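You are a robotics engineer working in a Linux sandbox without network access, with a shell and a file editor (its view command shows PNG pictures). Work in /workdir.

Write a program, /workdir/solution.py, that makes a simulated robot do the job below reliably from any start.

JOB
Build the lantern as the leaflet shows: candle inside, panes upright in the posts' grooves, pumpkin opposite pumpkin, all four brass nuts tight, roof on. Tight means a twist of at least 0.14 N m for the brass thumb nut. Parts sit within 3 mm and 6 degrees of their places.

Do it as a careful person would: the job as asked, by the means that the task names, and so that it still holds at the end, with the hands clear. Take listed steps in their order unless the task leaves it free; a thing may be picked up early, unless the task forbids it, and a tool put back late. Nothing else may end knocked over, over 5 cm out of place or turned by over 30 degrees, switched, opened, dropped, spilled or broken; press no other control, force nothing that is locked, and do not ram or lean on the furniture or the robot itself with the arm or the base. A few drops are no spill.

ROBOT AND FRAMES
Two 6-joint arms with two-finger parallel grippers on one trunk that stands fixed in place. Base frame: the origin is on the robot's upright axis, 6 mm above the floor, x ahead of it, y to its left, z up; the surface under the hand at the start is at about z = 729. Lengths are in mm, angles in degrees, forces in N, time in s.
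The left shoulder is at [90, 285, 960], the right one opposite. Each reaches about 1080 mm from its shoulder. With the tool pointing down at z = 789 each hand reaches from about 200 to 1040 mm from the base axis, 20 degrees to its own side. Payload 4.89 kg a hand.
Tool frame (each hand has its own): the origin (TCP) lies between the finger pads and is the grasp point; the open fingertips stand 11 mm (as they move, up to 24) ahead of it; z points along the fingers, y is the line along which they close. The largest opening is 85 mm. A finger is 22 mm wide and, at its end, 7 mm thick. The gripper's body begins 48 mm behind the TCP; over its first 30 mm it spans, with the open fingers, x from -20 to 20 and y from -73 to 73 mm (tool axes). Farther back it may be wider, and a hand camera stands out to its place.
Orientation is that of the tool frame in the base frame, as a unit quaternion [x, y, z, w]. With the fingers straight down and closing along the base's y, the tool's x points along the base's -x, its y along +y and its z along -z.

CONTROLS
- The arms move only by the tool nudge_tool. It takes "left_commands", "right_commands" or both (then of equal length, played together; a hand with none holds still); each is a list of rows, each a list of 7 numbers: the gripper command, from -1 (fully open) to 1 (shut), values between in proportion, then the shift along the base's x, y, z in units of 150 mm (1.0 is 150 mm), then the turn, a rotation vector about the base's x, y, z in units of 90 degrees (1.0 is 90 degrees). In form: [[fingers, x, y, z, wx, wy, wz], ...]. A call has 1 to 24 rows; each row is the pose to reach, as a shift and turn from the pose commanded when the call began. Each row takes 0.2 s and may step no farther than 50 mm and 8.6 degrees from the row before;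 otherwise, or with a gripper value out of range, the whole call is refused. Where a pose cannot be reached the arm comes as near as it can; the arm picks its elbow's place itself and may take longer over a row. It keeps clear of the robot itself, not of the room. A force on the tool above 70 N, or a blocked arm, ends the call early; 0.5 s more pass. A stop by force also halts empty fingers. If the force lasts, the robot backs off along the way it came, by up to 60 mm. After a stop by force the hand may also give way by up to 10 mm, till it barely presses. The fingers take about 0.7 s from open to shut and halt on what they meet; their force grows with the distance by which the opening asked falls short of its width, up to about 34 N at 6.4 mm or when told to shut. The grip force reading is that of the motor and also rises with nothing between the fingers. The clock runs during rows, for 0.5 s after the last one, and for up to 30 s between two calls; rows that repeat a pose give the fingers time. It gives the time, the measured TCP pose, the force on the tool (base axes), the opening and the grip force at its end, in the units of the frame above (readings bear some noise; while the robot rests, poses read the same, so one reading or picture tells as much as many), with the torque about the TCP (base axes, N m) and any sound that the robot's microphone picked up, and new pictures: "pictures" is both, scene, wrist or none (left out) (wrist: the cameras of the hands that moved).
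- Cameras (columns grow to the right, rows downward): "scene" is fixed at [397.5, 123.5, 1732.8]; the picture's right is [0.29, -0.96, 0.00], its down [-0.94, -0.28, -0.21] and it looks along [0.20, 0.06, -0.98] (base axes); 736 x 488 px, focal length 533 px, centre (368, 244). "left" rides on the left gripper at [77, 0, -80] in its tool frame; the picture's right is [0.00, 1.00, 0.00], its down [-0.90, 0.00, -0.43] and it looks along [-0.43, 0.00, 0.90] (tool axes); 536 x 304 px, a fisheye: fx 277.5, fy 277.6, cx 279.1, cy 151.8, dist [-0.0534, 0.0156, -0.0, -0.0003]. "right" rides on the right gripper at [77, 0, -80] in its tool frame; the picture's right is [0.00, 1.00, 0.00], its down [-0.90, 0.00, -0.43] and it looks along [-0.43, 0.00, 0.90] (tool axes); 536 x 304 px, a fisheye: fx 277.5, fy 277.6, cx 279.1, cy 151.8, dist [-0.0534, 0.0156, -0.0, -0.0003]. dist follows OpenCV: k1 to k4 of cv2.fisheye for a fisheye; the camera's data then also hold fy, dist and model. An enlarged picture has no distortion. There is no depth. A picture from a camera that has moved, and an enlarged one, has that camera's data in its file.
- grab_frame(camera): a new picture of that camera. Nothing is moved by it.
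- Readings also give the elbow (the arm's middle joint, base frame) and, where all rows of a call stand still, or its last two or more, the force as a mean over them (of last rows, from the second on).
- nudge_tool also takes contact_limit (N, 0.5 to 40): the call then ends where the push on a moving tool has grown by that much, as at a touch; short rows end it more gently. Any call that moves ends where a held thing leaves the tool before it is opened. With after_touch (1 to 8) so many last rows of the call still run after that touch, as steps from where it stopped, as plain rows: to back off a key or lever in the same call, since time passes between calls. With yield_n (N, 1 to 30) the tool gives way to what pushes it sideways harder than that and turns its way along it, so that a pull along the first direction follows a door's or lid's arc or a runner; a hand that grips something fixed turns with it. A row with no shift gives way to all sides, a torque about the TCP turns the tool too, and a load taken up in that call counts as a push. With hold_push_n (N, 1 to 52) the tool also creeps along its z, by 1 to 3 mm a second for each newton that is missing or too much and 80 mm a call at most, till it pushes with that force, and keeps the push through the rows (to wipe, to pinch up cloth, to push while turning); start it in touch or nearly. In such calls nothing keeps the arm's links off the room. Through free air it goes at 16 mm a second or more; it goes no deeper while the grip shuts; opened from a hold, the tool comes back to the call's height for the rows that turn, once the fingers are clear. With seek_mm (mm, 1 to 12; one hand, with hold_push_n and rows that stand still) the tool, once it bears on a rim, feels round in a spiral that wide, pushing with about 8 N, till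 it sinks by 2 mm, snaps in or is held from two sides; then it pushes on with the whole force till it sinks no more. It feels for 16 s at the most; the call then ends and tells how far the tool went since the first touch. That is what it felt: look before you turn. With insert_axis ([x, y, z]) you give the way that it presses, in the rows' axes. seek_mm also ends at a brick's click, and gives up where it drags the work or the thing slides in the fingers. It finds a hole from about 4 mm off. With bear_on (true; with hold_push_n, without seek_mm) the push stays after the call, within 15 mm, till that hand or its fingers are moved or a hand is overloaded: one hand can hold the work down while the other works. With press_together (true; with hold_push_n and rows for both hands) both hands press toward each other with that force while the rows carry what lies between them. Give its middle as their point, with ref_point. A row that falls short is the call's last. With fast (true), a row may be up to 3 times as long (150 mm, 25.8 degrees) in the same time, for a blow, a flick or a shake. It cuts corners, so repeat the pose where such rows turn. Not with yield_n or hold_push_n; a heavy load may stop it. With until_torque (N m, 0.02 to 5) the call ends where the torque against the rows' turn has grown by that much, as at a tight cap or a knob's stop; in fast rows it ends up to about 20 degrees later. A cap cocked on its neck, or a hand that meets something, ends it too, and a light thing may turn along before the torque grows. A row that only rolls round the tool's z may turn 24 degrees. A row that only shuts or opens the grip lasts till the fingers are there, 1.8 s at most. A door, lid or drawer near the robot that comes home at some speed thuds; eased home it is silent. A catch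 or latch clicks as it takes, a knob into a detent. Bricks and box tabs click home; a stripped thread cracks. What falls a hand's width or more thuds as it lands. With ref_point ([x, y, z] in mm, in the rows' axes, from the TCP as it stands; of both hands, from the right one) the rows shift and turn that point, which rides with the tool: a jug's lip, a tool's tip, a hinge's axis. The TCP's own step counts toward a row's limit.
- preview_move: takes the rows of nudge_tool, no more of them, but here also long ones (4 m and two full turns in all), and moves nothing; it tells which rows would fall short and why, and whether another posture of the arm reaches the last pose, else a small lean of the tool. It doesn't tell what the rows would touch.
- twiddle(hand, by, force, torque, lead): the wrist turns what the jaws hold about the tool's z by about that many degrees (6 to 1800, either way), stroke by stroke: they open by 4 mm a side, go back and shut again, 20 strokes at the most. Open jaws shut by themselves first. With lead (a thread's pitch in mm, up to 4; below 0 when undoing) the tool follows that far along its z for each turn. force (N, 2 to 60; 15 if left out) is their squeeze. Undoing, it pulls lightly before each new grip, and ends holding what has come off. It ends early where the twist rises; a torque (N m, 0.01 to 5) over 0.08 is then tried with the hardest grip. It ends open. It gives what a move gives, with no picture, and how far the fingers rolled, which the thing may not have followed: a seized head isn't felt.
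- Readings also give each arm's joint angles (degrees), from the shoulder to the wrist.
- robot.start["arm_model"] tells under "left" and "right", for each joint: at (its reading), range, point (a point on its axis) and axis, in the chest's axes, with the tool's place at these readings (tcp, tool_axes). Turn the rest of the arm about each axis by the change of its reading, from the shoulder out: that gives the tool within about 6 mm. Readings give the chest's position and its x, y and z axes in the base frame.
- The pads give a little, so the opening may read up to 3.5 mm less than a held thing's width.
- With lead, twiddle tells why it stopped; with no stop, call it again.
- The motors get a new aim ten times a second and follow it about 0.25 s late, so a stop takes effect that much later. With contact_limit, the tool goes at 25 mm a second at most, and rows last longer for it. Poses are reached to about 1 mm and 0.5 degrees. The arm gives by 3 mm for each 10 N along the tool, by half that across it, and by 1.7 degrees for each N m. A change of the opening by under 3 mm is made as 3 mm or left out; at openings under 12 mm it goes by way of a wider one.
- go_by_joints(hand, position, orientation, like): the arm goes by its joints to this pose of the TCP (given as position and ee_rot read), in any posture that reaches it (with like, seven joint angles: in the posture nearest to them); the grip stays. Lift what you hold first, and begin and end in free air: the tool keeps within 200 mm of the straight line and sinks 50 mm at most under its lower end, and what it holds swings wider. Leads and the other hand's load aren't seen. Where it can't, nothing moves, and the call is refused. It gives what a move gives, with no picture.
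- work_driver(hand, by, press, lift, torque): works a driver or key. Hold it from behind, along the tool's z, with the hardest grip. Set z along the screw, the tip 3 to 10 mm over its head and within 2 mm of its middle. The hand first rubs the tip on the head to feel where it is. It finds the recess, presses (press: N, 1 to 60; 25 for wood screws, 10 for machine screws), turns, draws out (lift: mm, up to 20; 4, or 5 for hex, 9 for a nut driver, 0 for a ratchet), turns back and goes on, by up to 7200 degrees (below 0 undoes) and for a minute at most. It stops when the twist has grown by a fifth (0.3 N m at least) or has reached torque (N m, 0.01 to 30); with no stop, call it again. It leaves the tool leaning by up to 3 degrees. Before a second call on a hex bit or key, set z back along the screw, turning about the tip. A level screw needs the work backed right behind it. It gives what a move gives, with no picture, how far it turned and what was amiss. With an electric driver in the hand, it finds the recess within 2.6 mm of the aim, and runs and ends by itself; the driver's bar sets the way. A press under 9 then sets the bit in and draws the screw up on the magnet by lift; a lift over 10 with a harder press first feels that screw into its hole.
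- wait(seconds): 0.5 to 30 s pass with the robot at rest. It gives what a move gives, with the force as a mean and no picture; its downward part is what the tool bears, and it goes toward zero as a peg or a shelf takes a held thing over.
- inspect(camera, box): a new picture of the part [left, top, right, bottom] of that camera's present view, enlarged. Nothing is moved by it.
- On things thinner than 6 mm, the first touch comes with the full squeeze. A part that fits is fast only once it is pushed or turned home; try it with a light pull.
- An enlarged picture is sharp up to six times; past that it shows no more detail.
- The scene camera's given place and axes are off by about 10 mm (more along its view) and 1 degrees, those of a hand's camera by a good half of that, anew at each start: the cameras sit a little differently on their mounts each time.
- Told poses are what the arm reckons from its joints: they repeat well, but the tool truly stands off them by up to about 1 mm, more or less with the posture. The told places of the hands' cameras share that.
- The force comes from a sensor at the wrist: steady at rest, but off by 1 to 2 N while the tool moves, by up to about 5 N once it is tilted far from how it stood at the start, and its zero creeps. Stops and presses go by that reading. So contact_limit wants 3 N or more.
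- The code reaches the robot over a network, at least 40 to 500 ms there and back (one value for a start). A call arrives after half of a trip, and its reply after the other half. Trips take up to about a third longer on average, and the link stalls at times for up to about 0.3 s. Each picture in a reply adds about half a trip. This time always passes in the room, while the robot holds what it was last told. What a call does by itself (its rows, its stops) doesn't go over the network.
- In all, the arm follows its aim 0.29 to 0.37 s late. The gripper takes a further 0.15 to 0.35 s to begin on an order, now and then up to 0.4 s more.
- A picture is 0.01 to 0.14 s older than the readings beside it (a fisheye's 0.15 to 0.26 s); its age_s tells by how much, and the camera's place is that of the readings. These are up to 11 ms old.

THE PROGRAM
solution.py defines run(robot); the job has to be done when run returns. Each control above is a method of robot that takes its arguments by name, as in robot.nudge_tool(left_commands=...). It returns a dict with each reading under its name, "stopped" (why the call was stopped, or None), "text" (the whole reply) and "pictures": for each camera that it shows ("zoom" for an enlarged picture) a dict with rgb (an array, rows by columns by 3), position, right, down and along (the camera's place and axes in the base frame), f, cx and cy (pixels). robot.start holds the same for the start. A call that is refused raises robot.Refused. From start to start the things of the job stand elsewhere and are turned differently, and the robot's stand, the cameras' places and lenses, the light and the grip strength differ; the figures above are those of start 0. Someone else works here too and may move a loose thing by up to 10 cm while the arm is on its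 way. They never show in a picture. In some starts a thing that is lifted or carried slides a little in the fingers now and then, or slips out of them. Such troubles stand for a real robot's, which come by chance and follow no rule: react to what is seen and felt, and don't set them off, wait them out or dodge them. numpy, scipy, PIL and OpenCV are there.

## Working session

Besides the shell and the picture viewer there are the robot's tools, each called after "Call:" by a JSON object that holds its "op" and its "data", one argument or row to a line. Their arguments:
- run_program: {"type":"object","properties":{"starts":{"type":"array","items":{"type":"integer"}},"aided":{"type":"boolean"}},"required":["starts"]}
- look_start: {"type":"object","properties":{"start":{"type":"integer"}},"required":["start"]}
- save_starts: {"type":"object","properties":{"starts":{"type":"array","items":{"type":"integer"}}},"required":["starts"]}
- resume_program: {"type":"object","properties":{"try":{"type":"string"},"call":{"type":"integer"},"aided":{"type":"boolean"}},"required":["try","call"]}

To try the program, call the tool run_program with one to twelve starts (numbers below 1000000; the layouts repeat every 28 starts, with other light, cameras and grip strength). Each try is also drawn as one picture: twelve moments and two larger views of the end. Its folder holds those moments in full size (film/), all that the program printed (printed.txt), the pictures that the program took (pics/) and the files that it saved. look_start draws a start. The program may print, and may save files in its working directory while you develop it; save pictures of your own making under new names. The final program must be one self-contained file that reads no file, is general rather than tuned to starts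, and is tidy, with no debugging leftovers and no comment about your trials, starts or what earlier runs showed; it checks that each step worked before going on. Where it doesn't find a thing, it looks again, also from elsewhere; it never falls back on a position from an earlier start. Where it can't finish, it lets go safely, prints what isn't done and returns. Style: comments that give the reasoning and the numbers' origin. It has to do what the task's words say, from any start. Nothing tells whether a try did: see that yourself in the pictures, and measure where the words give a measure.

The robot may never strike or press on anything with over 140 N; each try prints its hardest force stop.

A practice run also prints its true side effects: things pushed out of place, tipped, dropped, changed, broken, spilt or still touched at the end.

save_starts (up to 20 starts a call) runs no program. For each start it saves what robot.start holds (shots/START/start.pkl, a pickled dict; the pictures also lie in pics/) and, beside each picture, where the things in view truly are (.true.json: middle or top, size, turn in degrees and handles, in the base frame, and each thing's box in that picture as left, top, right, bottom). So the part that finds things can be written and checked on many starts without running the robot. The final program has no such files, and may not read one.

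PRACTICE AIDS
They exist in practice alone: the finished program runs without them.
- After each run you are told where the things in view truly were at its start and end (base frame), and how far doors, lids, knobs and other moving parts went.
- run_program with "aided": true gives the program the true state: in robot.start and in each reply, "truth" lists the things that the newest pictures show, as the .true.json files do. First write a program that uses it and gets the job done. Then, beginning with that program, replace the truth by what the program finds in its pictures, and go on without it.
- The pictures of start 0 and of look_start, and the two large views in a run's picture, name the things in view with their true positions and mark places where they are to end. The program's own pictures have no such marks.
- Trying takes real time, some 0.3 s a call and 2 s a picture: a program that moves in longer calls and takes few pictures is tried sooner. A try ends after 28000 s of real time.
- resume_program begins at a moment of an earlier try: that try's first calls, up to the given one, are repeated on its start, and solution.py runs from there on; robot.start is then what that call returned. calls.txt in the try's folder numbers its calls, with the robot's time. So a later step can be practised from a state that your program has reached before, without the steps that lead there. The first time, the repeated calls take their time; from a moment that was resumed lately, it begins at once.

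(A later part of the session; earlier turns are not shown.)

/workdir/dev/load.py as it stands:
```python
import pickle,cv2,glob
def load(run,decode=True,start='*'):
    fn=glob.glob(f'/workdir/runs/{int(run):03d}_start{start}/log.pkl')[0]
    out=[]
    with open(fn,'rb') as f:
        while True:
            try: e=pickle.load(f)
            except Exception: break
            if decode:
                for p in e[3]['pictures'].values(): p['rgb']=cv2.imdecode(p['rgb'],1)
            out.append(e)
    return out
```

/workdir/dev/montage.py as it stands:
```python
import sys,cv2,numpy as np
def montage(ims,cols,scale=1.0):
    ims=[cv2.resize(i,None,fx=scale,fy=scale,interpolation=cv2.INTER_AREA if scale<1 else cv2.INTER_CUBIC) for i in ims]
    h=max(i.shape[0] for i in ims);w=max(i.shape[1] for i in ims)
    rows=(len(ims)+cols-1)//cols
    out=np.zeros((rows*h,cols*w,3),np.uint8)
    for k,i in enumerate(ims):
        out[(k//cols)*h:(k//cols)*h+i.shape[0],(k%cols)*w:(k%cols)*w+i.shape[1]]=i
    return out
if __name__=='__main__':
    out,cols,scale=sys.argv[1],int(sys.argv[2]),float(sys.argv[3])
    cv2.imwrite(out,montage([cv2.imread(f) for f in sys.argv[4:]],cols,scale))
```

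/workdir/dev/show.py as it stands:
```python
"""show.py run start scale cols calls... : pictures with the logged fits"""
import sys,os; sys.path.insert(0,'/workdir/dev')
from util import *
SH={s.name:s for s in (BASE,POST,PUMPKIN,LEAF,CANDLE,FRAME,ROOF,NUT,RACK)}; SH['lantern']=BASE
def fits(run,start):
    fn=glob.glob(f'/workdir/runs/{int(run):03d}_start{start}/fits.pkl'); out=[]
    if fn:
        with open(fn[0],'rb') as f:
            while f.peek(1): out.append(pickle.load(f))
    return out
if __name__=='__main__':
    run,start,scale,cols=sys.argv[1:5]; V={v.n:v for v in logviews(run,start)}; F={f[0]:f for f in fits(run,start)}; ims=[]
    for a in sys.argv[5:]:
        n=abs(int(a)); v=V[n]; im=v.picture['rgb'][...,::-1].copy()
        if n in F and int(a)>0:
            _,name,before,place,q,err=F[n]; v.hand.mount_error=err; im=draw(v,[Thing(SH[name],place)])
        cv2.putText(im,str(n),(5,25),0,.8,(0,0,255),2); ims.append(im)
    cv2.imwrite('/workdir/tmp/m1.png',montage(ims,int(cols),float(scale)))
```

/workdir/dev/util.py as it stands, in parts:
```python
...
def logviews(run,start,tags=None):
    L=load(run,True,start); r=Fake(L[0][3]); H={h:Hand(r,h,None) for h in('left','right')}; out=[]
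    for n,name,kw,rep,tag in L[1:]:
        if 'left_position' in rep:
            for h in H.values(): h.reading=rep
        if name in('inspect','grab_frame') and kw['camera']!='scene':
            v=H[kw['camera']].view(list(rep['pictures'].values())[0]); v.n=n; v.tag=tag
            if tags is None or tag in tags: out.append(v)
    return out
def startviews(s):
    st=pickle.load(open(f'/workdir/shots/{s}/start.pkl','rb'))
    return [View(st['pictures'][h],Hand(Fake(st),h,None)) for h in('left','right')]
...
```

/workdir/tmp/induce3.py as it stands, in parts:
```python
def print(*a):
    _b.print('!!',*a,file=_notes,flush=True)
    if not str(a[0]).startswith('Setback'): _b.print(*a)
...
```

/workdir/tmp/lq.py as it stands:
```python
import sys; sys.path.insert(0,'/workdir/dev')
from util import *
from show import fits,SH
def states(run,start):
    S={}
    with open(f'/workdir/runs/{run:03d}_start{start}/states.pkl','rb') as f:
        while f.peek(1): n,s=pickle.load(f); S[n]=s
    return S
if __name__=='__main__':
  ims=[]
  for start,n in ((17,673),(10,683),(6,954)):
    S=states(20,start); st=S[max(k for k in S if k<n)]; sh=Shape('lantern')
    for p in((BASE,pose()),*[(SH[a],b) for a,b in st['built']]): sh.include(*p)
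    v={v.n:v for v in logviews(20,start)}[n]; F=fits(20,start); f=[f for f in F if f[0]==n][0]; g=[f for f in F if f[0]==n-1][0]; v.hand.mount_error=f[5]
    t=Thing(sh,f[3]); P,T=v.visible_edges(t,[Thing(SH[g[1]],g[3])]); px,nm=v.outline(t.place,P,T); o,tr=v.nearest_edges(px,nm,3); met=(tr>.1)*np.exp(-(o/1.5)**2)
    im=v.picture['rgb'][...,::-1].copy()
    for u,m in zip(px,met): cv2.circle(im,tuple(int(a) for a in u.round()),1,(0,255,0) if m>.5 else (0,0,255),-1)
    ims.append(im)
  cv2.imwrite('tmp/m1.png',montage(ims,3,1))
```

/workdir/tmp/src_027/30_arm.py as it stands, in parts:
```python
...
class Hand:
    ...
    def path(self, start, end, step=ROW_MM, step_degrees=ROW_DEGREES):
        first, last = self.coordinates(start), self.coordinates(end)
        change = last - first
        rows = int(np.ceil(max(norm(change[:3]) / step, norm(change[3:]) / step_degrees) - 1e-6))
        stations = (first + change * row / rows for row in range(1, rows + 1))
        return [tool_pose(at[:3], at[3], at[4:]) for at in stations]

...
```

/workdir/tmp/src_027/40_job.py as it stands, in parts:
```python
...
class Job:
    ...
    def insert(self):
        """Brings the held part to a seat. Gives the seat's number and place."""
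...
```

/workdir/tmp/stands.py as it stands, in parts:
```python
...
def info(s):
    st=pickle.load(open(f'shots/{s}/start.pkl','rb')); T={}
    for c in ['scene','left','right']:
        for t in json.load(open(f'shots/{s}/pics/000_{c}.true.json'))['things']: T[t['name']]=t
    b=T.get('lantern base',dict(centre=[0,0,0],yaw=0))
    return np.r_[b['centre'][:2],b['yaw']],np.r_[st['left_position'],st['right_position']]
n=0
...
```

View /workdir/runs/027_start80/film.png

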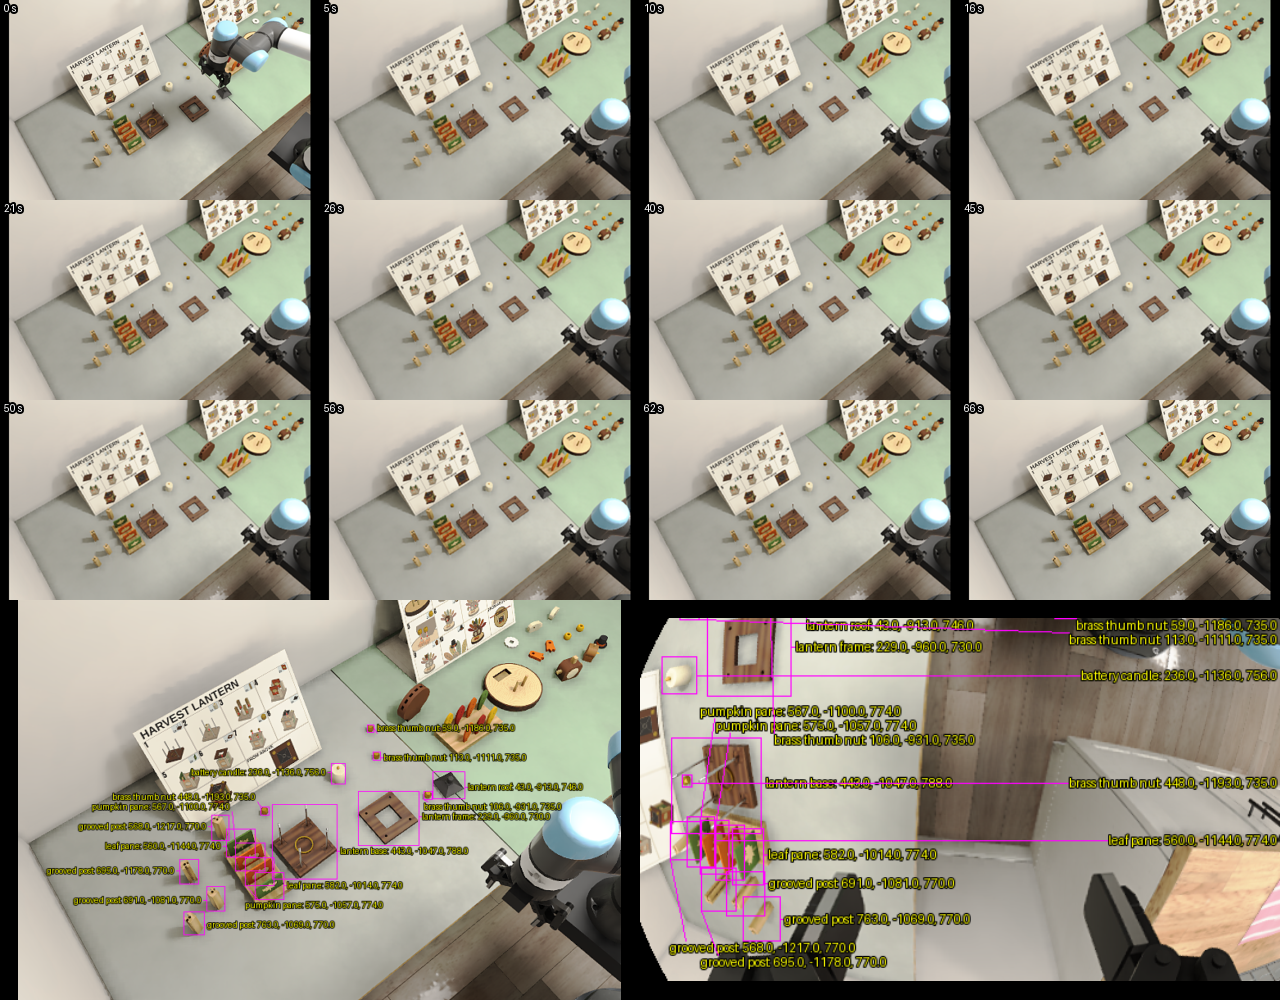

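```bash
cd /workdir && python - <<'E'
import cv2,numpy as np
rows=[]
for s in (80,108):
    a=cv2.imread(f'shots/{s}/pics/000_scene.png'); l=cv2.imread(f'shots/{s}/pics/000_left.png'); r=cv2.imread(f'shots/{s}/pics/000_right.png')
    lr=np.vstack([l,r]); a=cv2.resize(a,(int(736*608/488),608))
    rows.append(np.hstack([a,lr]))
cv2.imwrite('tmp/m1.png',np.vstack(rows))
E
cat shots/80/pics/000_scene.json; cat src/25_fit.py
```

```text
{"position": [801.1, -603.6, 2000.7], "right": [-0.7287, 0.6848, 0.0], "down": [0.5927, 0.6307, -0.5009], "along": [-0.343, -0.365, -0.8655], "f": 670.4, "cx": 368.0, "cy": 244.0, "age_s": 0.096}# ---------------------------------------------------------------- measuring

# How far a thing may be from where it is expected: x, y, z, then turns about them.
ON_TABLE = (8, 8, 0.2, 0.05, 0.05, 10)
LEANING = (8, 8, 0.5, 1.5, 1.5, 10)
ASKEW = (5, 5, 5, 8, 8, 8)
# A held part, in the pads' axes: as gripped, once it has slid, once it has been knocked, and its foot.
AS_GRIPPED = (1.5, 0.05, 0.3, 0.3, 1, 0.02)
SLID = (0.05, 3, 0.3, 0.3, 1, 0.02)
KNOCKED = (3, 3, 0.3, 0.3, 1, 5)
FOOT_ASIDE = (0.7, 0.02, 0.3, 0.02, 0.02, 0.02)
MOUNT_DOUBT = (6, 6, 10, 0.6, 0.6, 0.6)  # a hand's camera on its mount


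def fit(views, thing, doubt, blockers=(), frame=None):
    """Moves a thing till its edges lie on those in the pictures.

    doubt holds the standard deviations of its place, in the axes of frame (else upright
    axes at its middle). Gives the share of the edges that were met, and the new place.
    """
    sights = [(view, *view.visible_edges(thing, blockers)) for view in views]
    sights = [sight for sight in sights if len(sight[1]) >= 10]
    if not sights:
        return 0.0, thing.place
    frame = pose(*thing.middle) if frame is None else frame
    in_frame, stiffness, state = inv(frame) @ thing.place, np.power(doubt, -2.0), np.zeros(6)

    def place(at):
        return frame @ twist(at) @ in_frame

    def measure(reach, view, points, tangents):
        pixels, normals = view.outline(place(state), points, tangents)
        nudged = np.array([view.pixels(apply(place(state + 0.01 * step), points)) for step in np.eye(6)])
        return (*view.nearest_edges(pixels, normals, reach), ((nudged - pixels) * normals).sum(axis=2).T / 0.01)

    for reach in (7, 5, 3, 3):  # pixels
        offsets, trust, slopes = map(np.concatenate, zip(*(measure(reach, *sight) for sight in sights)))
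        change = np.zeros(6)
        for tolerance in np.geomspace(reach / 2, reach / 6, 6):
            # Neighbouring points share their errors, hence the weight of only a half each.
            weights = 0.5 * trust / (1 + ((offsets - slopes @ change) / tolerance) ** 2)
            change = np.linalg.solve(slopes.T * weights @ slopes + np.diag(stiffness),
                                     slopes.T * weights @ offsets - state * stiffness)
        state += change
    met = (trust > 0.1) * np.exp(-((offsets - slopes @ change) / 1.5) ** 2)
    return float(met.mean()), place(state)


def search(view, thing, span, turns, blockers=(), frame=None, count=5):
    """Likely places of a thing that may have slid by span along the x and y of frame
    (else of the table) and turned about its z by one of turns. Best first."""
    frame = pose(*thing.middle) if frame is None else frame
    scale = view.scale(thing.middle)
    step = max(4 / scale, span / 16)
    blur = np.ones((int(step * scale) // 2 * 2 + 1,) * 2)  # no edge may fall between two steps
    maps = np.array([cv2.blur(cv2.dilate(layer, blur), (3, 3)) for layer in view.edge_maps])
    maps[:, [0, -1]] = maps[:, :, [0, -1]] = 0
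    line = np.arange(-round(span / step), round(span / step) + 1) * step
    shifts = np.array(list(itertools.product(line, line, [0.0])))
    found = []
    for angle in turns:
        place = frame @ turn(z=angle) @ inv(frame) @ thing.place
        points, tangents = view.visible_edges(Thing(thing.shape, place), blockers)
        if len(points) < 10:
            continue
        pixels, normals = view.outline(place, points, tangents)
        direction = np.round(np.arctan2(normals[:, 1], normals[:, 0]) / np.pi * EDGE_DIRECTIONS).astype(int)
        drift = [view.pixels(apply(place, points) + frame[:3, axis]) - pixels for axis in (0, 1)]
        moved = (pixels + 0.5 + np.tensordot(shifts[:, :2], drift, 1)).astype(int)
        moved = moved.clip(0, np.array(maps.shape[:0:-1]) - 1)
        scores = maps[direction % EDGE_DIRECTIONS, moved[..., 1], moved[..., 0]].mean(axis=1)
        found.append((scores.max(), pose(*frame[:3, :3] @ shifts[scores.argmax()]) @ place))
    places = []
    for _, place in sorted(found, key=lambda entry: -entry[0]):
        if all(abs(apply(place - other, thing.shape.corners)).max() > 2.5 for other in places):
            places.append(place)
    return places[:count]


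def search_askew(views, thing, blockers, tries=4):
    """Places near the thing's, in any attitude, where its outline covers its colour in all views."""
    shape, gains = thing.shape, []
    for view in views:
        paint = ndimage.binary_fill_holes(view.coloured(shape.colour))
        alike = view.covered_by(other for other in blockers if other.shape.colour == shape.colour)
        hidden = view.covered_by(other for other in blockers if other.shape is not RACK)
        gain = np.where(paint, 1 - alike, 0.7 * hidden - 1) / view.scale(thing.middle) ** 2
        gains.append(cv2.GaussianBlur(gain.astype(np.float32), (0, 0), view.scale(thing.middle)))
    faces = np.concatenate([solid.triangles for solid in shape.solids]) - shape.middle
    shares = (np.array([(i, j, 5 - i - j) for i in range(6) for j in range(6 - i)]) + 1 / 3) / 6

    def loss(states):
        turns = Rotation.from_rotvec(states[3:].T, degrees=True).as_matrix()
        placed = np.einsum("nij,fcj->nfci", turns, faces) + (thing.middle + states[:3].T)[:, None, None]
        total = 0.0
        for view, gain in zip(views, gains):
            corners = view.pixels(placed)
            areas = abs(np.linalg.det(corners[:, :, 1:] - corners[:, :, :1]))
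            gained = sample(gain, (shares @ corners).reshape(len(placed), -1, 2))
            total -= (areas * gained.reshape(*areas.shape, -1).mean(axis=2)).sum(axis=1)
        return total

    bounds = [(-45, 45)] * 3 + [(-180, 180)] * 3
    results = [optimize.differential_evolution(loss, bounds, maxiter=150, popsize=25, recombination=0.9, seed=seed,
                                               polish=False, updating="deferred", vectorized=True) for seed in range(tries)]
    return [pose(*thing.middle) @ twist(result.x) @ pose(*-shape.middle) for result in results]


def recognise(view, thing, span, turns, doubt, blockers=(), frame=None):
    """The best fit among the likely places of a thing."""
    places = [thing.place, *search(view, thing, span, turns, blockers, frame)]
    for _ in range(2):  # once more from the best place, where other edges may show
        quality, place = best(fit([view], Thing(thing.shape, place), doubt, blockers, frame) for place in places)
        places = [place]
    return quality, place


def pad_axes(tool):
    """Axes between the pads: x level, y as nearly downward as it can be, z the line of closing."""
    across = np.cross(tool[:3, 1], UP) / norm(tool[:2, 1])
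    axes = tool @ pose(z=12)
    axes[:3, :3] = np.c_[across, np.cross(tool[:3, 1], across), tool[:3, 1]]
    return axes


def fit_load(view, shifts, doubt, blockers=()):
    """The best fit of the held part, from each of these shifts between the pads."""
    (part,), pads = view.held, pad_axes(view.tool)
    starts = (Thing(part.shape, pads @ pose(*shift) @ inv(pads) @ part.place) for shift in shifts)
    return best(fit([view], start, doubt, blockers, pads) for start in starts)


def fit_slide(view, blockers=()):
    return fit_load(view, [(0, slide) for slide in np.arange(-3, 28, 1.5)], SLID, blockers)


def match_grooves(view, place):
    """Turns a post's place so that its grooves lie where its nearer end shows two notches."""
    end = POST_HEIGHT * (apply(inv(place), view.camera[:3, 3])[2] > 0)
    within = [(6.2, 0), (6.2, 1.2), (6.2, -1.2), (7, 1.5), (8.6, 1.5), (7, -1.5), (8.6, -1.5)]
    beside = [(4.1, 0), (4.1, 1.2), (4.1, -1.2), (7, 4.0), (8.6, 4.0), (7, -4.0), (8.6, -4.0)]
    pairs = np.array([at_height(within, end), at_height(beside, end)])
    colours = np.array([sample(view.lab, view.pixels(apply(place @ quarter, pairs))) for quarter in QUARTERS])
    contrast = norm(colours[:, 0] - colours[:, 1], axis=2).mean(axis=1)
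    return place @ QUARTERS[np.minimum(contrast, np.roll(contrast, -1)).argmax()]


def match_motif(views, pane):
    """Turns a pane's place so that its picture is the right way up: the pumpkin is broad below
    the pane's middle, the leaf above it. If neither is to be seen, the higher end is the top."""
    view = max(views, key=lambda view: abs(apply(inv(pane.place), view.camera[:3, 3])[1]))
    spots = np.array([[(x, 0, 25.5 if pane.shape is PUMPKIN else 55.0) for x in (-8, -6, 6, 8)]])
    places = [pane.place, pane.place @ pose(z=PANE_HEIGHT) @ turn(y=180)]
    paint = view.coloured(pane.shape.colour)
    return min(places, key=lambda place: sample(paint, view.pixels(apply(place, spots))).mean() - 0.4 * place[2, 2])


def solve_mount(views, places, thing):
    """The camera's error on its mount and the place of a thing of known tilt, such that the
    places that the views gave for that thing, each by itself, agree."""
    points = thing.shape.corners[::max(1, len(thing.shape.corners) // 16)]
    seen = [view.pixels(apply(place, points)) for view, place in zip(views, places)]

    def moved(change):
        return pose(*thing.middle) @ pose(*change) @ pose(*-thing.middle) @ thing.place

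    def misfit(state):
        placed = apply(moved(state[6:]), points)
        offsets = [(view.pixels(placed, view.told @ twist(state[:6])) - pixels) / view.scale(placed[0])
                   for view, pixels in zip(views, seen)]
        return np.r_[np.ravel(offsets) / 0.5, state[:6] / MOUNT_DOUBT]

    state = optimize.least_squares(misfit, np.zeros(10), loss="soft_l1").x
    return twist(state[:6]), moved(state[6:])


def all_turns(shape, period=None):
    """Turns in steps that move the shape's rim by about 1 mm."""
    period = shape.period if period is None else period
    step = np.clip(np.degrees(1.2 / norm(shape.corners[:, :2], axis=1).max()), 1.5, 5)
    return np.arange(-period / 2, period / 2, step) if period else [0.0]


def colour_share(views, thing, blockers=()):
    """How much of the thing's visible surface has the colour that it should have."""
    points, painted, seen = thing.skin, 0.0, 1
    for view in views:
        pixels = view.pixels(thing.middle + 0.93 * (points - thing.middle))
        shown = view.inside(pixels)
        for blocker in (thing, view.gripper, *blockers):
            shown &= ~blocker.hides(points, view.camera[:3, 3])
        painted += sample(view.coloured(thing.shape.colour), pixels[None])[0, shown].sum()
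        seen += shown.sum()
    return painted / seen


class TableMap:
    """What several wide pictures agree on, as maps of the table seen from above."""

    CELL = 4.0

    def __init__(self, views, table):
        self.views, self.table, self.layers = views, table, {}
        eyes = np.array([view.camera[:2, 3] for view in views])
        self.corner = eyes.min(axis=0) - [200, 450]  # as far as the fisheye sees well
        size = ((eyes.max(axis=0) + 450 - self.corner) / self.CELL).astype(int)
        self.grid = self.corner + self.CELL * np.moveaxis(np.indices(size), 0, -1)

    def agreement(self, images, points):
        """The weighted mean of one image per view, at a table of points."""
        votes, total = 0.0, 0.02
        for view, image in zip(self.views, images):
            pixels = view.pixels(points)
            nearness = (300 / norm(points - view.camera[:3, 3], axis=2)).clip(0, 1) ** 3
            weight = nearness * view.inside(pixels) * sample(view.unblocked, pixels)
            votes, total = votes + weight * sample(image, pixels), total + weight
        return (votes / total).astype(np.float32)

    def layer(self, colour, height):
        if (colour, height) not in self.layers:
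            points = np.dstack([self.grid, np.full(self.grid.shape[:2], self.table + height)])
            self.layers[colour, height] = self.agreement([view.coloured(colour) for view in self.views], points)
        return self.layers[colour, height]

    def surplus(self, colour, site, known):
        """Where, in the space over a site, there is most of a colour that the known things
        don't account for: (share, point)."""
        alike = [thing for thing in known if thing.shape.colour == colour]
        images = [view.coloured(colour) * cv2.erode(1 - view.covered_by(alike), np.ones((5, 5))) for view in self.views]
        points = apply(site.place, np.moveaxis(np.mgrid[-80:81:4, -80:81:4, 20:150:4], 0, -1))
        shares = self.agreement(images, points.reshape(len(points), -1, 3)).reshape(points.shape[:3])
        shares = ndimage.gaussian_filter(shares, 1.2)
        return shares.max(), points.reshape(-1, 3)[shares.argmax()]

    def match(self, thing, colour, height):
        """For each cell, how well that colour fills the thing's section at that height, and only that."""
        half = int(norm(thing.corners[:, :2], axis=1).max() / self.CELL) + 6
        cells = self.CELL * (np.moveaxis(np.indices((2 * half + 1,) * 2), 0, -1) - half)
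        within = thing.distance(np.dstack([cells, np.full(cells.shape[:2], height)])) < 0.5
        outside = ndimage.distance_transform_edt(~within) * self.CELL
        around = (outside > 7) & (outside < 18)
        return cv2.filter2D(self.layer(colour, height), -1, within / within.sum() - around / around.sum())

    def candidates(self, shape, rest, sections, yaws):
        """Where the shape, resting that way, explains the (colour, height) sections: (score, place)."""
        scores = [np.mean([self.match(Thing(shape, pose(yaw=yaw) @ rest), *section) for section in sections], axis=0)
                  for yaw in yaws]
        top, which = np.max(scores, axis=0), np.argmax(scores, axis=0)
        peaks = np.argwhere((top == ndimage.maximum_filter(top, 13)) & (top > 0.15))
        return [(float(top[i, j]), pose(*self.grid[i, j], self.table, yaws[which[i, j]]) @ rest) for i, j in peaks]

    def filled(self):
        """Points over the table where all pictures show something colourful."""
        return np.vstack([at_height(self.grid[self.layer("vivid", height) > 0.85][::3], self.table + height)
                          for height in range(10, 120, 15)])

    def bare_spots(self):
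        """Points of the table, 20 mm apart, each with its distance from what is not bare table."""
        room = ndimage.distance_transform_edt(self.layer("grey", 0) > 0.5) * self.CELL
        return zip(self.grid[::5, ::5].reshape(-1, 2), room[::5, ::5].ravel())
```

View /workdir/tmp/m1.png

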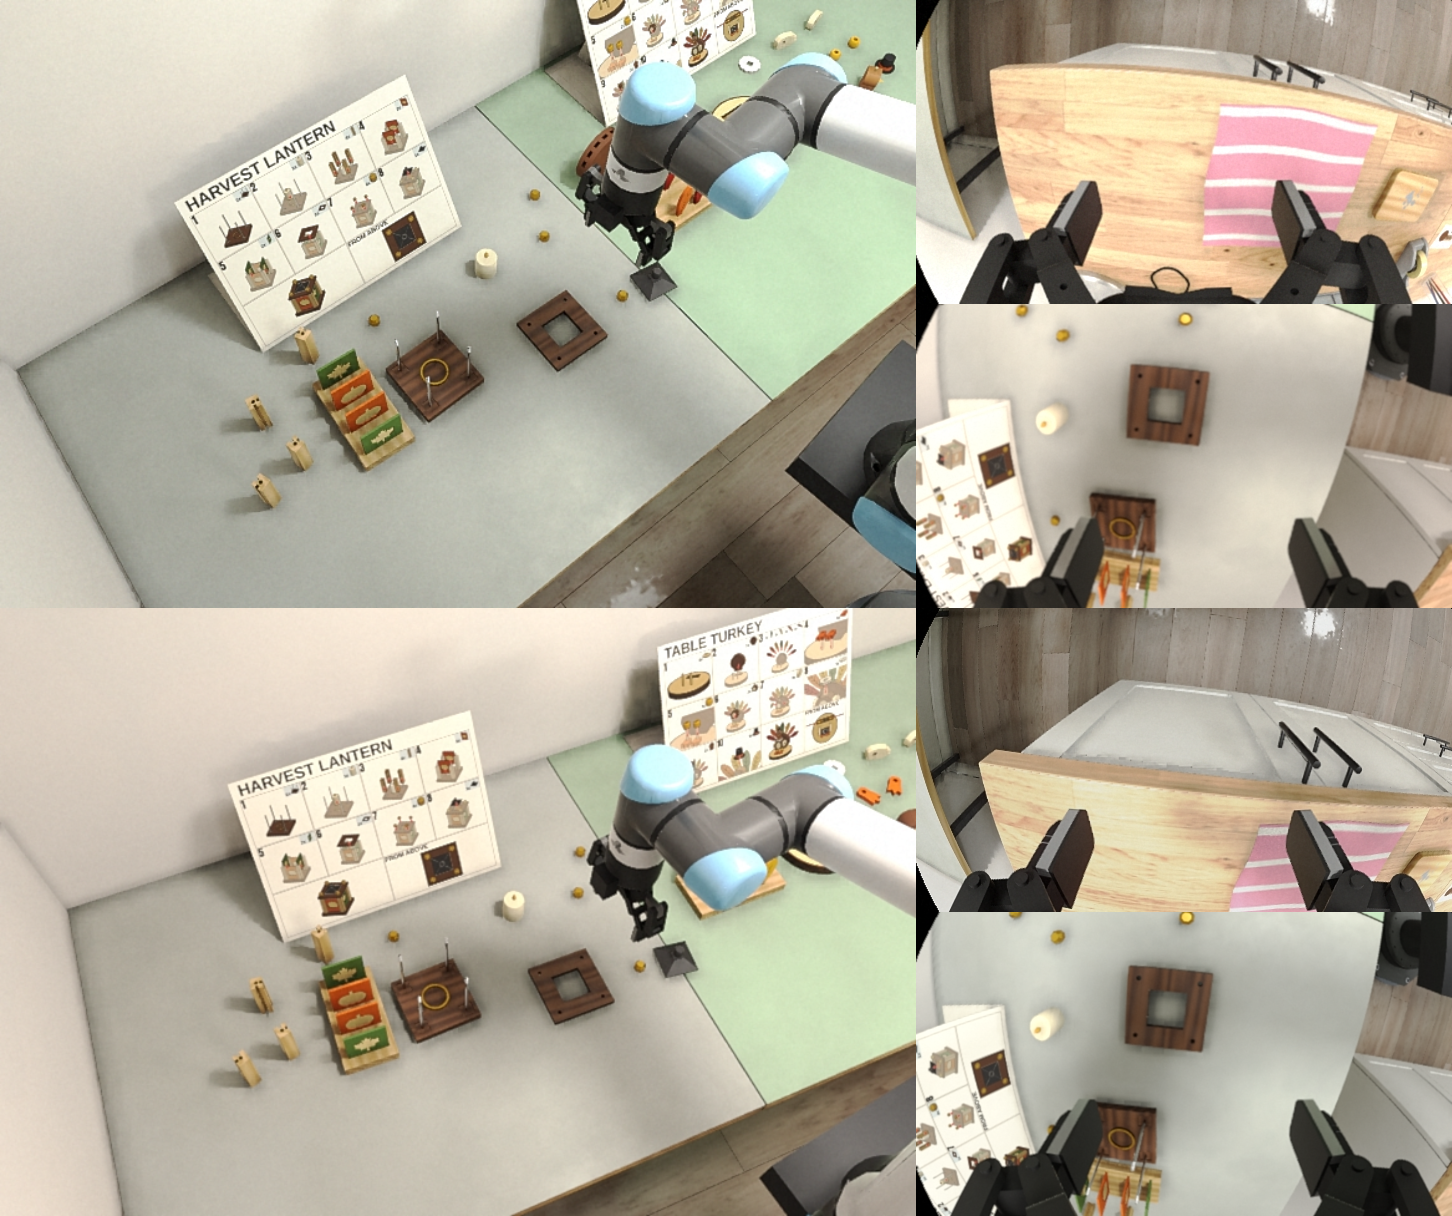

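```bash
cd /workdir; cat tmp/slips.py; python tmp/slips.py 2>&1 | tail -50
```

```text
import sys,re; sys.path.insert(0,'dev')
from util import *
for d in sorted(sum((glob.glob(f'runs/{int(r):03d}_start*') for r in sys.argv[1:]),[])):
    run,s=re.findall(r'\d+',d)
    try: L=load(int(run),False,s)
    except Exception as e: continue
    for n,name,kw,r,_ in L:
        if 'left the tool' in (r.get('stopped') or ''):
            h='right' if 'right_commands' in kw else 'left'; p=np.array(r[h+'_position']); k=n-1
            while h+'_width' not in L[k][3]: k-=1
            g=k
            while g>0 and not(h+'_commands' in L[g][2] and L[g][2][h+'_commands'][0][0]<.99): g-=1
            src=np.array(L[g][3][h+'_position'])
            print(run,s,n,'w',L[k][3][h+'_width'],'from source',round(norm((p-src)[:2])),'up',round(p[2]-src[2]),'c' if 'contact_limit' in kw else '')
```

```bash
cd /workdir && ls runs | sed 's/_start.*//' | uniq -c | tr '\n' ' '; python tmp/slips.py 13 14 15 16 17 18 19 20 21 22 23 24 25 26 27 2>&1 | tail -60; du -sh runs; df -h . | tail -1
```

```text
      1 003       1 004       1 005       2 006       1 007       6 008       1 009       1 010       1 011       1 012       1 013       1 014       2 015       4 016       1 017       1 018       1 019      12 020       1 021       8 022       4 023      12 024       6 025       4 026      12 027 016 1 107 w 19.9 from source 1 up 96 
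016 2 146 w 20.0 from source 142 up 155 
020 7 381 w 20.0 from source 0 up 154 
020 8 753 w 16.7 from source 1 up 154 
020 9 484 w 20.1 from source 0 up 154 
023 40 2329 w 19.5 from source 3 up 112 
024 61 475 w 29.6 from source 0 up 117 
024 61 585 w 19.5 from source 33 up 154 
024 61 1139 w 19.5 from source 1 up 87 c
024 61 1396 w 19.5 from source 64 up 154 
024 62 1035 w 19.7 from source 115 up 6 
024 66 252 w 20.0 from source 180 up 155 
025 71 532 w 20.1 from source 65 up 155 
025 71 1187 w 68.5 from source 183 up 217 
025 72 1183 w 29.6 from source 1 up 107 
026 75 868 w 80.3 from source 3 up 7 
026 76 288 w 20.1 from source 137 up 45 
026 76 1066 w 20.1 from source 1 up 155 
027 84 276 w 4.1 from source 0 up 40 
027 85 674 w 20.0 from source 404 up 155 
027 86 452 w 19.6 from source 59 up 44 
027 87 554 w 19.5 from source 226 up 155 
14G	runs
/dev/vda        252G   16G   66G  19% /
```

```bash
cd /workdir && python - <<'E'
import sys; sys.path.insert(0,'dev')
from util import *
L=pickle.load(open('tmp/leaflets.pkl','rb')); print(type(L), list(L.items())[:2] if isinstance(L,dict) else L[:2])
import re
lf={}
for fn in sorted(glob.glob('runs/02[4-7]*/notes.txt')):
    s=int(re.findall(r'start(\d+)',fn)[0])
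    for l in open(fn):
        w=l.replace('[',' ').replace(']',' ').split()
        if len(w)>2 and w[1]=='leaflet' and float(w[2])>.45: lf[s%28]=np.array(w[3:9],float)
print(sorted(lf))
for s in sorted((int(d.split('/')[1]) for d in glob.glob('shots/*')),key=lambda s:(s%28,s)):
    st=pickle.load(open(f'shots/{s}/start.pkl','rb')); c=st['pictures']['scene']
    p,a=np.array(c['position']),np.array(c['along']); spot=p+a*(735-p[2])/a[2]
    l=lf.get(s%28,np.full(6,np.nan))
    print(s%28,s,'spot',spot[:2].round(),'bear',round(np.degrees(np.arctan2(spot[1],spot[0]))),'leaf',l[[0,1,5]].round(),'rel',(spot-l[:3])[:2].round(),'L',(np.array(st['left_position'])-l[:3]).round(),'R',(np.array(st['right_position'])-l[:3]).round()) if s<28 or s%28==24 else 0
E
```

```text
<class 'dict'> [(18, (790, 252, 2)), (19, (816, 195, 3.5))]
[0, 1, 2, 3, 4, 5, 6, 7, 8, 9, 10, 11, 12, 13, 14, 15, 16, 17, 18, 19, 20, 21, 22, 23, 25, 26, 27]
0 0 spot [606. 187.] bear 17 leaf [805. 214.   0.] rel [-198.  -28.] L [-191.  189.  335.] R [-245. -252.  327.]
1 1 spot [586.  83.] bear 8 leaf [790.  92.   0.] rel [-204.   -9.] L [-104.  288.  282.] R [-243. -215.  266.]
2 2 spot [493. 218.] bear 24 leaf [801. 200.  -2.] rel [-309.   19.] L [-273.  179.  309.] R [-156. -254.  230.]
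3 3 spot [793. 427.] bear 28 leaf [809. 265.   4.] rel [-16. 163.] L [-288.  107.  322.] R [-250. -303.  260.]
4 4 spot [640. 225.] bear 19 leaf [781. 207.  10.] rel [-141.   18.] L [-287.  298.  347.] R [-221. -195.  242.]
5 5 spot [546. 141.] bear 15 leaf [801.  72.  -2.] rel [-256.   69.] L [-267.  313.  265.] R [-102. -274.  256.]
6 6 spot [612. -31.] bear -3 leaf [786.  63.  -2.] rel [-174.  -94.] L [-258.  124.  259.] R [-130. -454.  315.]
7 7 spot [498. 189.] bear 21 leaf [838. 243.   6.] rel [-339.  -54.] L [-385.  161.  255.] R [-277. -259.  325.]
8 8 spot [623.  71.] bear 6 leaf [808.  78.  -4.] rel [-185.   -7.] L [-256.  206.  295.] R [-218. -264.  305.]
9 9 spot [605. 133.] bear 12 leaf [795. 153.   2.] rel [-190.  -20.] L [-270.  210.  340.] R [-236. -185.  294.]
10 10 spot [687. 263.] bear 21 leaf [806. 190.   2.] rel [-119.   73.] L [-367.  217.  288.] R [-248. -247.  331.]
11 11 spot [666. 129.] bear 11 leaf [790. 101.   2.] rel [-124.   28.] L [-141.  367.  257.] R [-134. -288.  283.]
12 12 spot [578. 132.] bear 13 leaf [777. 227.   6.] rel [-199.  -95.] L [-220.  267.  305.] R [-218. -260.  343.]
13 13 spot [696. 120.] bear 10 leaf [808. 160.  -4.] rel [-112.  -40.] L [-160.  248.  273.] R [-203. -272.  280.]
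14 14 spot [577. 238.] bear 22 leaf [810. 259.   2.] rel [-233.  -21.] L [-161.  196.  289.] R [-250. -265.  269.]
15 15 spot [557. 150.] bear 15 leaf [790. 177.   0.] rel [-233.  -27.] L [-157.  288.  263.] R [-242. -298.  344.]
16 16 spot [552. 213.] bear 21 leaf [797. 286.  10.] rel [-245.  -74.] L [-322.  226.  309.] R [-240. -342.  302.]
17 17 spot [588. 197.] bear 19 leaf [776. 193.  -2.] rel [-188.    4.] L [-244.  381.  273.] R [-215. -201.  298.]
18 18 spot [622. 208.] bear 19 leaf [791. 257.   2.] rel [-169.  -49.] L [-137.  202.  296.] R [-233. -309.  330.]
19 19 spot [607. 158.] bear 15 leaf [816. 196.   2.] rel [-209.  -38.] L [-243.  143.  303.] R [-259. -261.  344.]
20 20 spot [642. 634.] bear 45 leaf [810. 234.   6.] rel [-168.  400.] L [-363.  188.  293.] R [-251. -276.  319.]
21 21 spot [452. 241.] bear 28 leaf [799. 210.   2.] rel [-347.   31.] L [-314.  135.  288.] R [-202. -252.  287.]
22 22 spot [615. 238.] bear 21 leaf [807. 223.   4.] rel [-191.   15.] L [-269.  257.  330.] R [-246. -241.  240.]
23 23 spot [633. 258.] bear 22 leaf [795. 279.   0.] rel [-162.  -21.] L [-271.  189.  337.] R [-234. -309.  337.]
24 24 spot [786. 341.] bear 23 leaf [nan nan nan] rel [nan nan] L [nan nan nan] R [nan nan nan]
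24 80 spot [  299. -1137.] bear -75 leaf [nan nan nan] rel [nan nan] L [nan nan nan] R [nan nan nan]
24 108 spot [  315. -1190.] bear -75 leaf [nan nan nan] rel [nan nan] L [nan nan nan] R [nan nan nan]
24 136 spot [  313. -1150.] bear -75 leaf [nan nan nan] rel [nan nan] L [nan nan nan] R [nan nan nan]
24 164 spot [802. 411.] bear 27 leaf [nan nan nan] rel [nan nan] L [nan nan nan] R [nan nan nan]
24 192 spot [827. 404.] bear 26 leaf [nan nan nan] rel [nan nan] L [nan nan nan] R [nan nan nan]
24 220 spot [812. 389.] bear 26 leaf [nan nan nan] rel [nan nan] L [nan nan nan] R [nan nan nan]
24 248 spot [832. 345.] bear 22 leaf [nan nan nan] rel [nan nan] L [nan nan nan] R [nan nan nan]
24 276 spot [  304. -1199.] bear -76 leaf [nan nan nan] rel [nan nan] L [nan nan nan] R [nan nan nan]
24 304 spot [832. 350.] bear 23 leaf [nan nan nan] rel [nan nan] L [nan nan nan] R [nan nan nan]
24 332 spot [846. 334.] bear 22 leaf [nan nan nan] rel [nan nan] L [nan nan nan] R [nan nan nan]
25 25 spot [613. 138.] bear 13 leaf [804. 221.   7.] rel [-191.  -83.] L [-221.  104.  270.] R [-264. -370.  310.]
26 26 spot [803. 558.] bear 35 leaf [813. 121.   0.] rel [-10. 437.] L [-200.  207.  250.] R [-147. -342.  274.]
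27 27 spot [527.  90.] bear 10 leaf [761. 141.  -2.] rel [-234.  -51.] L [-165.  209.  344.] R [-219. -281.  248.]
```

```bash
cd /workdir && cat dev/util.py; cat dev/case.py; python - <<'E'
import sys; sys.path.insert(0,'dev')
from util import *
T={}
for s in (80,108,136,276):
  for c in ['scene','left','right']:
    for t in json.load(open(f'shots/{s}/pics/000_{c}.true.json'))['things']:
        if s==108: T[t['name'],tuple(np.round(t['centre'][:2],-1))]=t
  print(s,[t['centre'] for t in json.load(open(f'shots/{s}/pics/000_scene.true.json'))['things'] if t['name']=='lantern base'])
for t in T.values(): print(t['name'],t['centre'],t.get('yaw'))
B=[]
for s in sorted((int(d.split('/')[1]) for d in glob.glob('shots/*'))):
    st=pickle.load(open(f'shots/{s}/start.pkl','rb')); c=st['pictures']['scene']
    p,a=np.array(c['position']),np.array(c['along']); spot=p+a*(735-p[2])/a[2]
    B.append((round(np.degrees(np.arctan2(spot[1],spot[0]))),s%28,round(st['left_position'][0]),round(st['right_position'][0])))
print(sorted(B)[:8],sorted(B)[-12:],sorted(b[2] for b in B)[:6],sorted(b[3] for b in B)[:8])
print(pickle.load(open(f'shots/80/start.pkl','rb'))['text'][:1500])
E
```

```text
import sys,json,pickle,glob; sys.path.insert(0,'/workdir/dev')
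from load import load
from montage import montage
import lib
from lib import *
np.set_printoptions(precision=2,suppress=True,linewidth=190)
NAMES={'lantern base':BASE,'grooved post':POST,'pumpkin pane':PUMPKIN,'leaf pane':LEAF,'battery candle':CANDLE,'lantern frame':FRAME,'lantern roof':ROOF,'brass thumb nut':NUT}
def thing(t):
    s=NAMES[t['name']]; return Thing(s,pose(*t['centre'][:2],t['foot_top_z'][0],t['yaw']+22.5*(s is NUT)))
def truth(s):
    seen={}
    for c in ['scene','left','right']:
        for t in json.load(open(f'/workdir/shots/{s%28}/pics/000_{c}.true.json'))['things']: seen[(t['name'],tuple(t['centre']))]=t
    T=[thing(t) for t in seen.values()]
    P=[t for t in T if t.shape in PANES]
    T.append(Thing(RACK,pose(*(np.mean([p.place[:3,3] for p in P],0)-[0,0,6]),yaw_of(P[0].place))))
    return T
class Fake:
    def __init__(s,start): s.start=start
def logviews(run,start,tags=None):
    L=load(run,True,start); r=Fake(L[0][3]); H={h:Hand(r,h,None) for h in('left','right')}; out=[]
    for n,name,kw,rep,tag in L[1:]:
        if 'left_position' in rep:
            for h in H.values(): h.reading=rep
        if name in('inspect','grab_frame') and kw['camera']!='scene':
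            v=H[kw['camera']].view(list(rep['pictures'].values())[0]); v.n=n; v.tag=tag
            if tags is None or tag in tags: out.append(v)
    return out
def startviews(s):
    st=pickle.load(open(f'/workdir/shots/{s}/start.pkl','rb'))
    return [View(st['pictures'][h],Hand(Fake(st),h,None)) for h in('left','right')]
def draw(v,things,im=None,col=(255,0,0),blockers=()):
    im=v.picture['rgb'][...,::-1].copy() if im is None else im
    eye=v.camera[:3,3]
    for t in things:
        P=apply(t.place,t.shape.edges(apply(inv(t.place),eye))[0]); ok=~t.hides(P,eye)&~v.gripper.hides(P,eye)
        for b in blockers: ok&=~b.hides(P,eye)
        for u in v.pixels(P[ok]):
            if abs(u).max()<2000: cv2.circle(im,tuple(int(round(a*16)) for a in u),13,col,-1,cv2.LINE_AA,4)
    return im
"""offline access to a job's state at a checkpoint"""
import sys; sys.path.insert(0,'/workdir/dev'); sys.path.insert(0,'/workdir/tmp')
from util import *
from lq import states
from show import SH
def job_at(run,start,call):
    S=states(run,start); st=S[max(k for k in S if k<=call)]
    s0=pickle.load(open(f'/workdir/runs/{run:03d}_start{start}/log.pkl','rb'))[3]
    for p in s0['pictures'].values(): p['rgb']=cv2.imdecode(p['rgb'],1)
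    job=Job(Fake(s0)); job.note=lambda *a:None
    job.table=st['table']; job.corner.place=st['corner']; job.loose=[Thing(SH[n],p) for n,p in st['loose']]; job.built=[(SH[n],p) for n,p in st['built']]
    job.lantern=Thing(Shape('lantern',period=90),st['lantern'])
    job.built=[(BASE,pose())]+[b for b in job.built if b[0] is not BASE]
    for part in job.built: job.lantern.shape.include(*part)
    job.open_seats={SH[n]:v for n,v in st['seats'].items()}; job.hand=getattr(job,st['hand'])
    for side,d in st['hands'].items(): getattr(job,side).__dict__.update(d)
    V=st['views'] if isinstance(st['views'],list) else S[st['views']]['views']
    V=[View(dict(p,rgb=cv2.imdecode(p['rgb'],1)),getattr(job,side)) for p,side in V]
    for v in V: v.opening=85; v.load=None
    job.chart=TableMap(V,job.table); job.rack=next((t for t in job.loose if t.shape is RACK),None)
    return job
def views_of(job,run,start,calls):
    out={}; calls=set(calls); w={'left':85,'right':85}
    with open(f'/workdir/runs/{run:03d}_start{start}/log.pkl','rb') as f:
        while f.peek(1) and len(out)<len(calls):
            n,name,kw,r,_=pickle.load(f)
            if 'left_width' in r: w={s:r[s+'_width'] for s in w}
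            if n in calls:
                p=list(r['pictures'].values())[0]; v=View(dict(p,rgb=cv2.imdecode(p['rgb'],1)),getattr(job,kw['camera'])); v.opening=round(w[kw['camera']]); v.load=None; v.n=n
                t=r.get('truth') or []; v.truth=t['things'] if isinstance(t,dict) else t; out[n]=v
    return [out[n] for n in sorted(out)]
80 [[443.0, -1047.0, 788.0]]
108 [[443.0, -1047.0, 789.0]]
136 [[443.0, -1047.0, 788.0]]
276 [[443.0, -1047.0, 791.0]]
lantern base [443.0, -1047.0, 789.0] -5.0
grooved post [691.0, -1081.0, 772.0] -171.0
grooved post [763.0, -1069.0, 772.0] -76.0
grooved post [568.0, -1217.0, 772.0] -157.0
grooved post [695.0, -1178.0, 772.0] 75.0
pumpkin pane [575.0, -1057.0, 776.0] 171.0
leaf pane [582.0, -1014.0, 776.0] 171.0
pumpkin pane [567.0, -1100.0, 776.0] 171.0
leaf pane [560.0, -1144.0, 776.0] 171.0
battery candle [236.0, -1136.0, 757.0] 4.0
lantern frame [229.0, -960.0, 732.0] 173.0
lantern roof [43.0, -913.0, 747.0] 165.0
brass thumb nut [59.0, -1186.0, 736.0] 69.0
brass thumb nut [106.0, -931.0, 736.0] -28.0
brass thumb nut [113.0, -1111.0, 736.0] 26.0
brass thumb nut [448.0, -1193.0, 736.0] -102.0
[(-76, 24, 556, 207), (-75, 24, 467, 206), (-75, 24, 473, 207), (-75, 24, 560, 207), (-3, 6, 528, 656), (-1, 6, 721, 706), (0, 6, 589, 557), (2, 6, 522, 502)] [(27, 10, 459, 559), (27, 11, 611, 642), (27, 24, 378, 559), (28, 3, 521, 559), (28, 21, 486, 597), (29, 23, 573, 558), (32, 18, 446, 560), (35, 26, 613, 666), (36, 10, 506, 553), (37, 15, 501, 555), (44, 12, 579, 561), (45, 20, 447, 559)] [378, 380, 384, 385, 402, 405] [206, 207, 207, 207, 470, 473, 502, 534]
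clock: 0.0
left_position: [560.4, -2.0, 1074.0]
left_ee_rot: [0.0, 1.0, 0.0, 0.0]
left_ft_force: [0.0, 0.0, 0.0]
left_ft_torque: [0.0, 0.0, 0.0]
left_width: 85.2
left_grasp_force: 0.0
left_joint angles: [28.3, 20.8, 0.0, 75.2, 96.1, 90.0, 28.3]
left_elbow: [189.9, 342.0, 1357.0]
right_position: [207.4, -918.3, 1034.4]
right_ee_rot: [0.001, 1.0, -0.001, 0.0]
right_ft_force: [0.0, 0.0, 0.0]
right_ft_torque: [0.0, 0.0, 0.0]
right_width: 85.2
right_grasp_force: 0.1
right_joint angles: [-88.5, 3.3, 0.0, 102.7, 106.1, 90.0, -88.4]
right_elbow: [68.0, -445.1, 1384.1]
chest position: [-0.0, 0.1, 959.9]
chest axes: [[1.0, 0.0, 0.0], [0.0, 1.0, 0.0], [0.0, 0.0, 1.0]]
```

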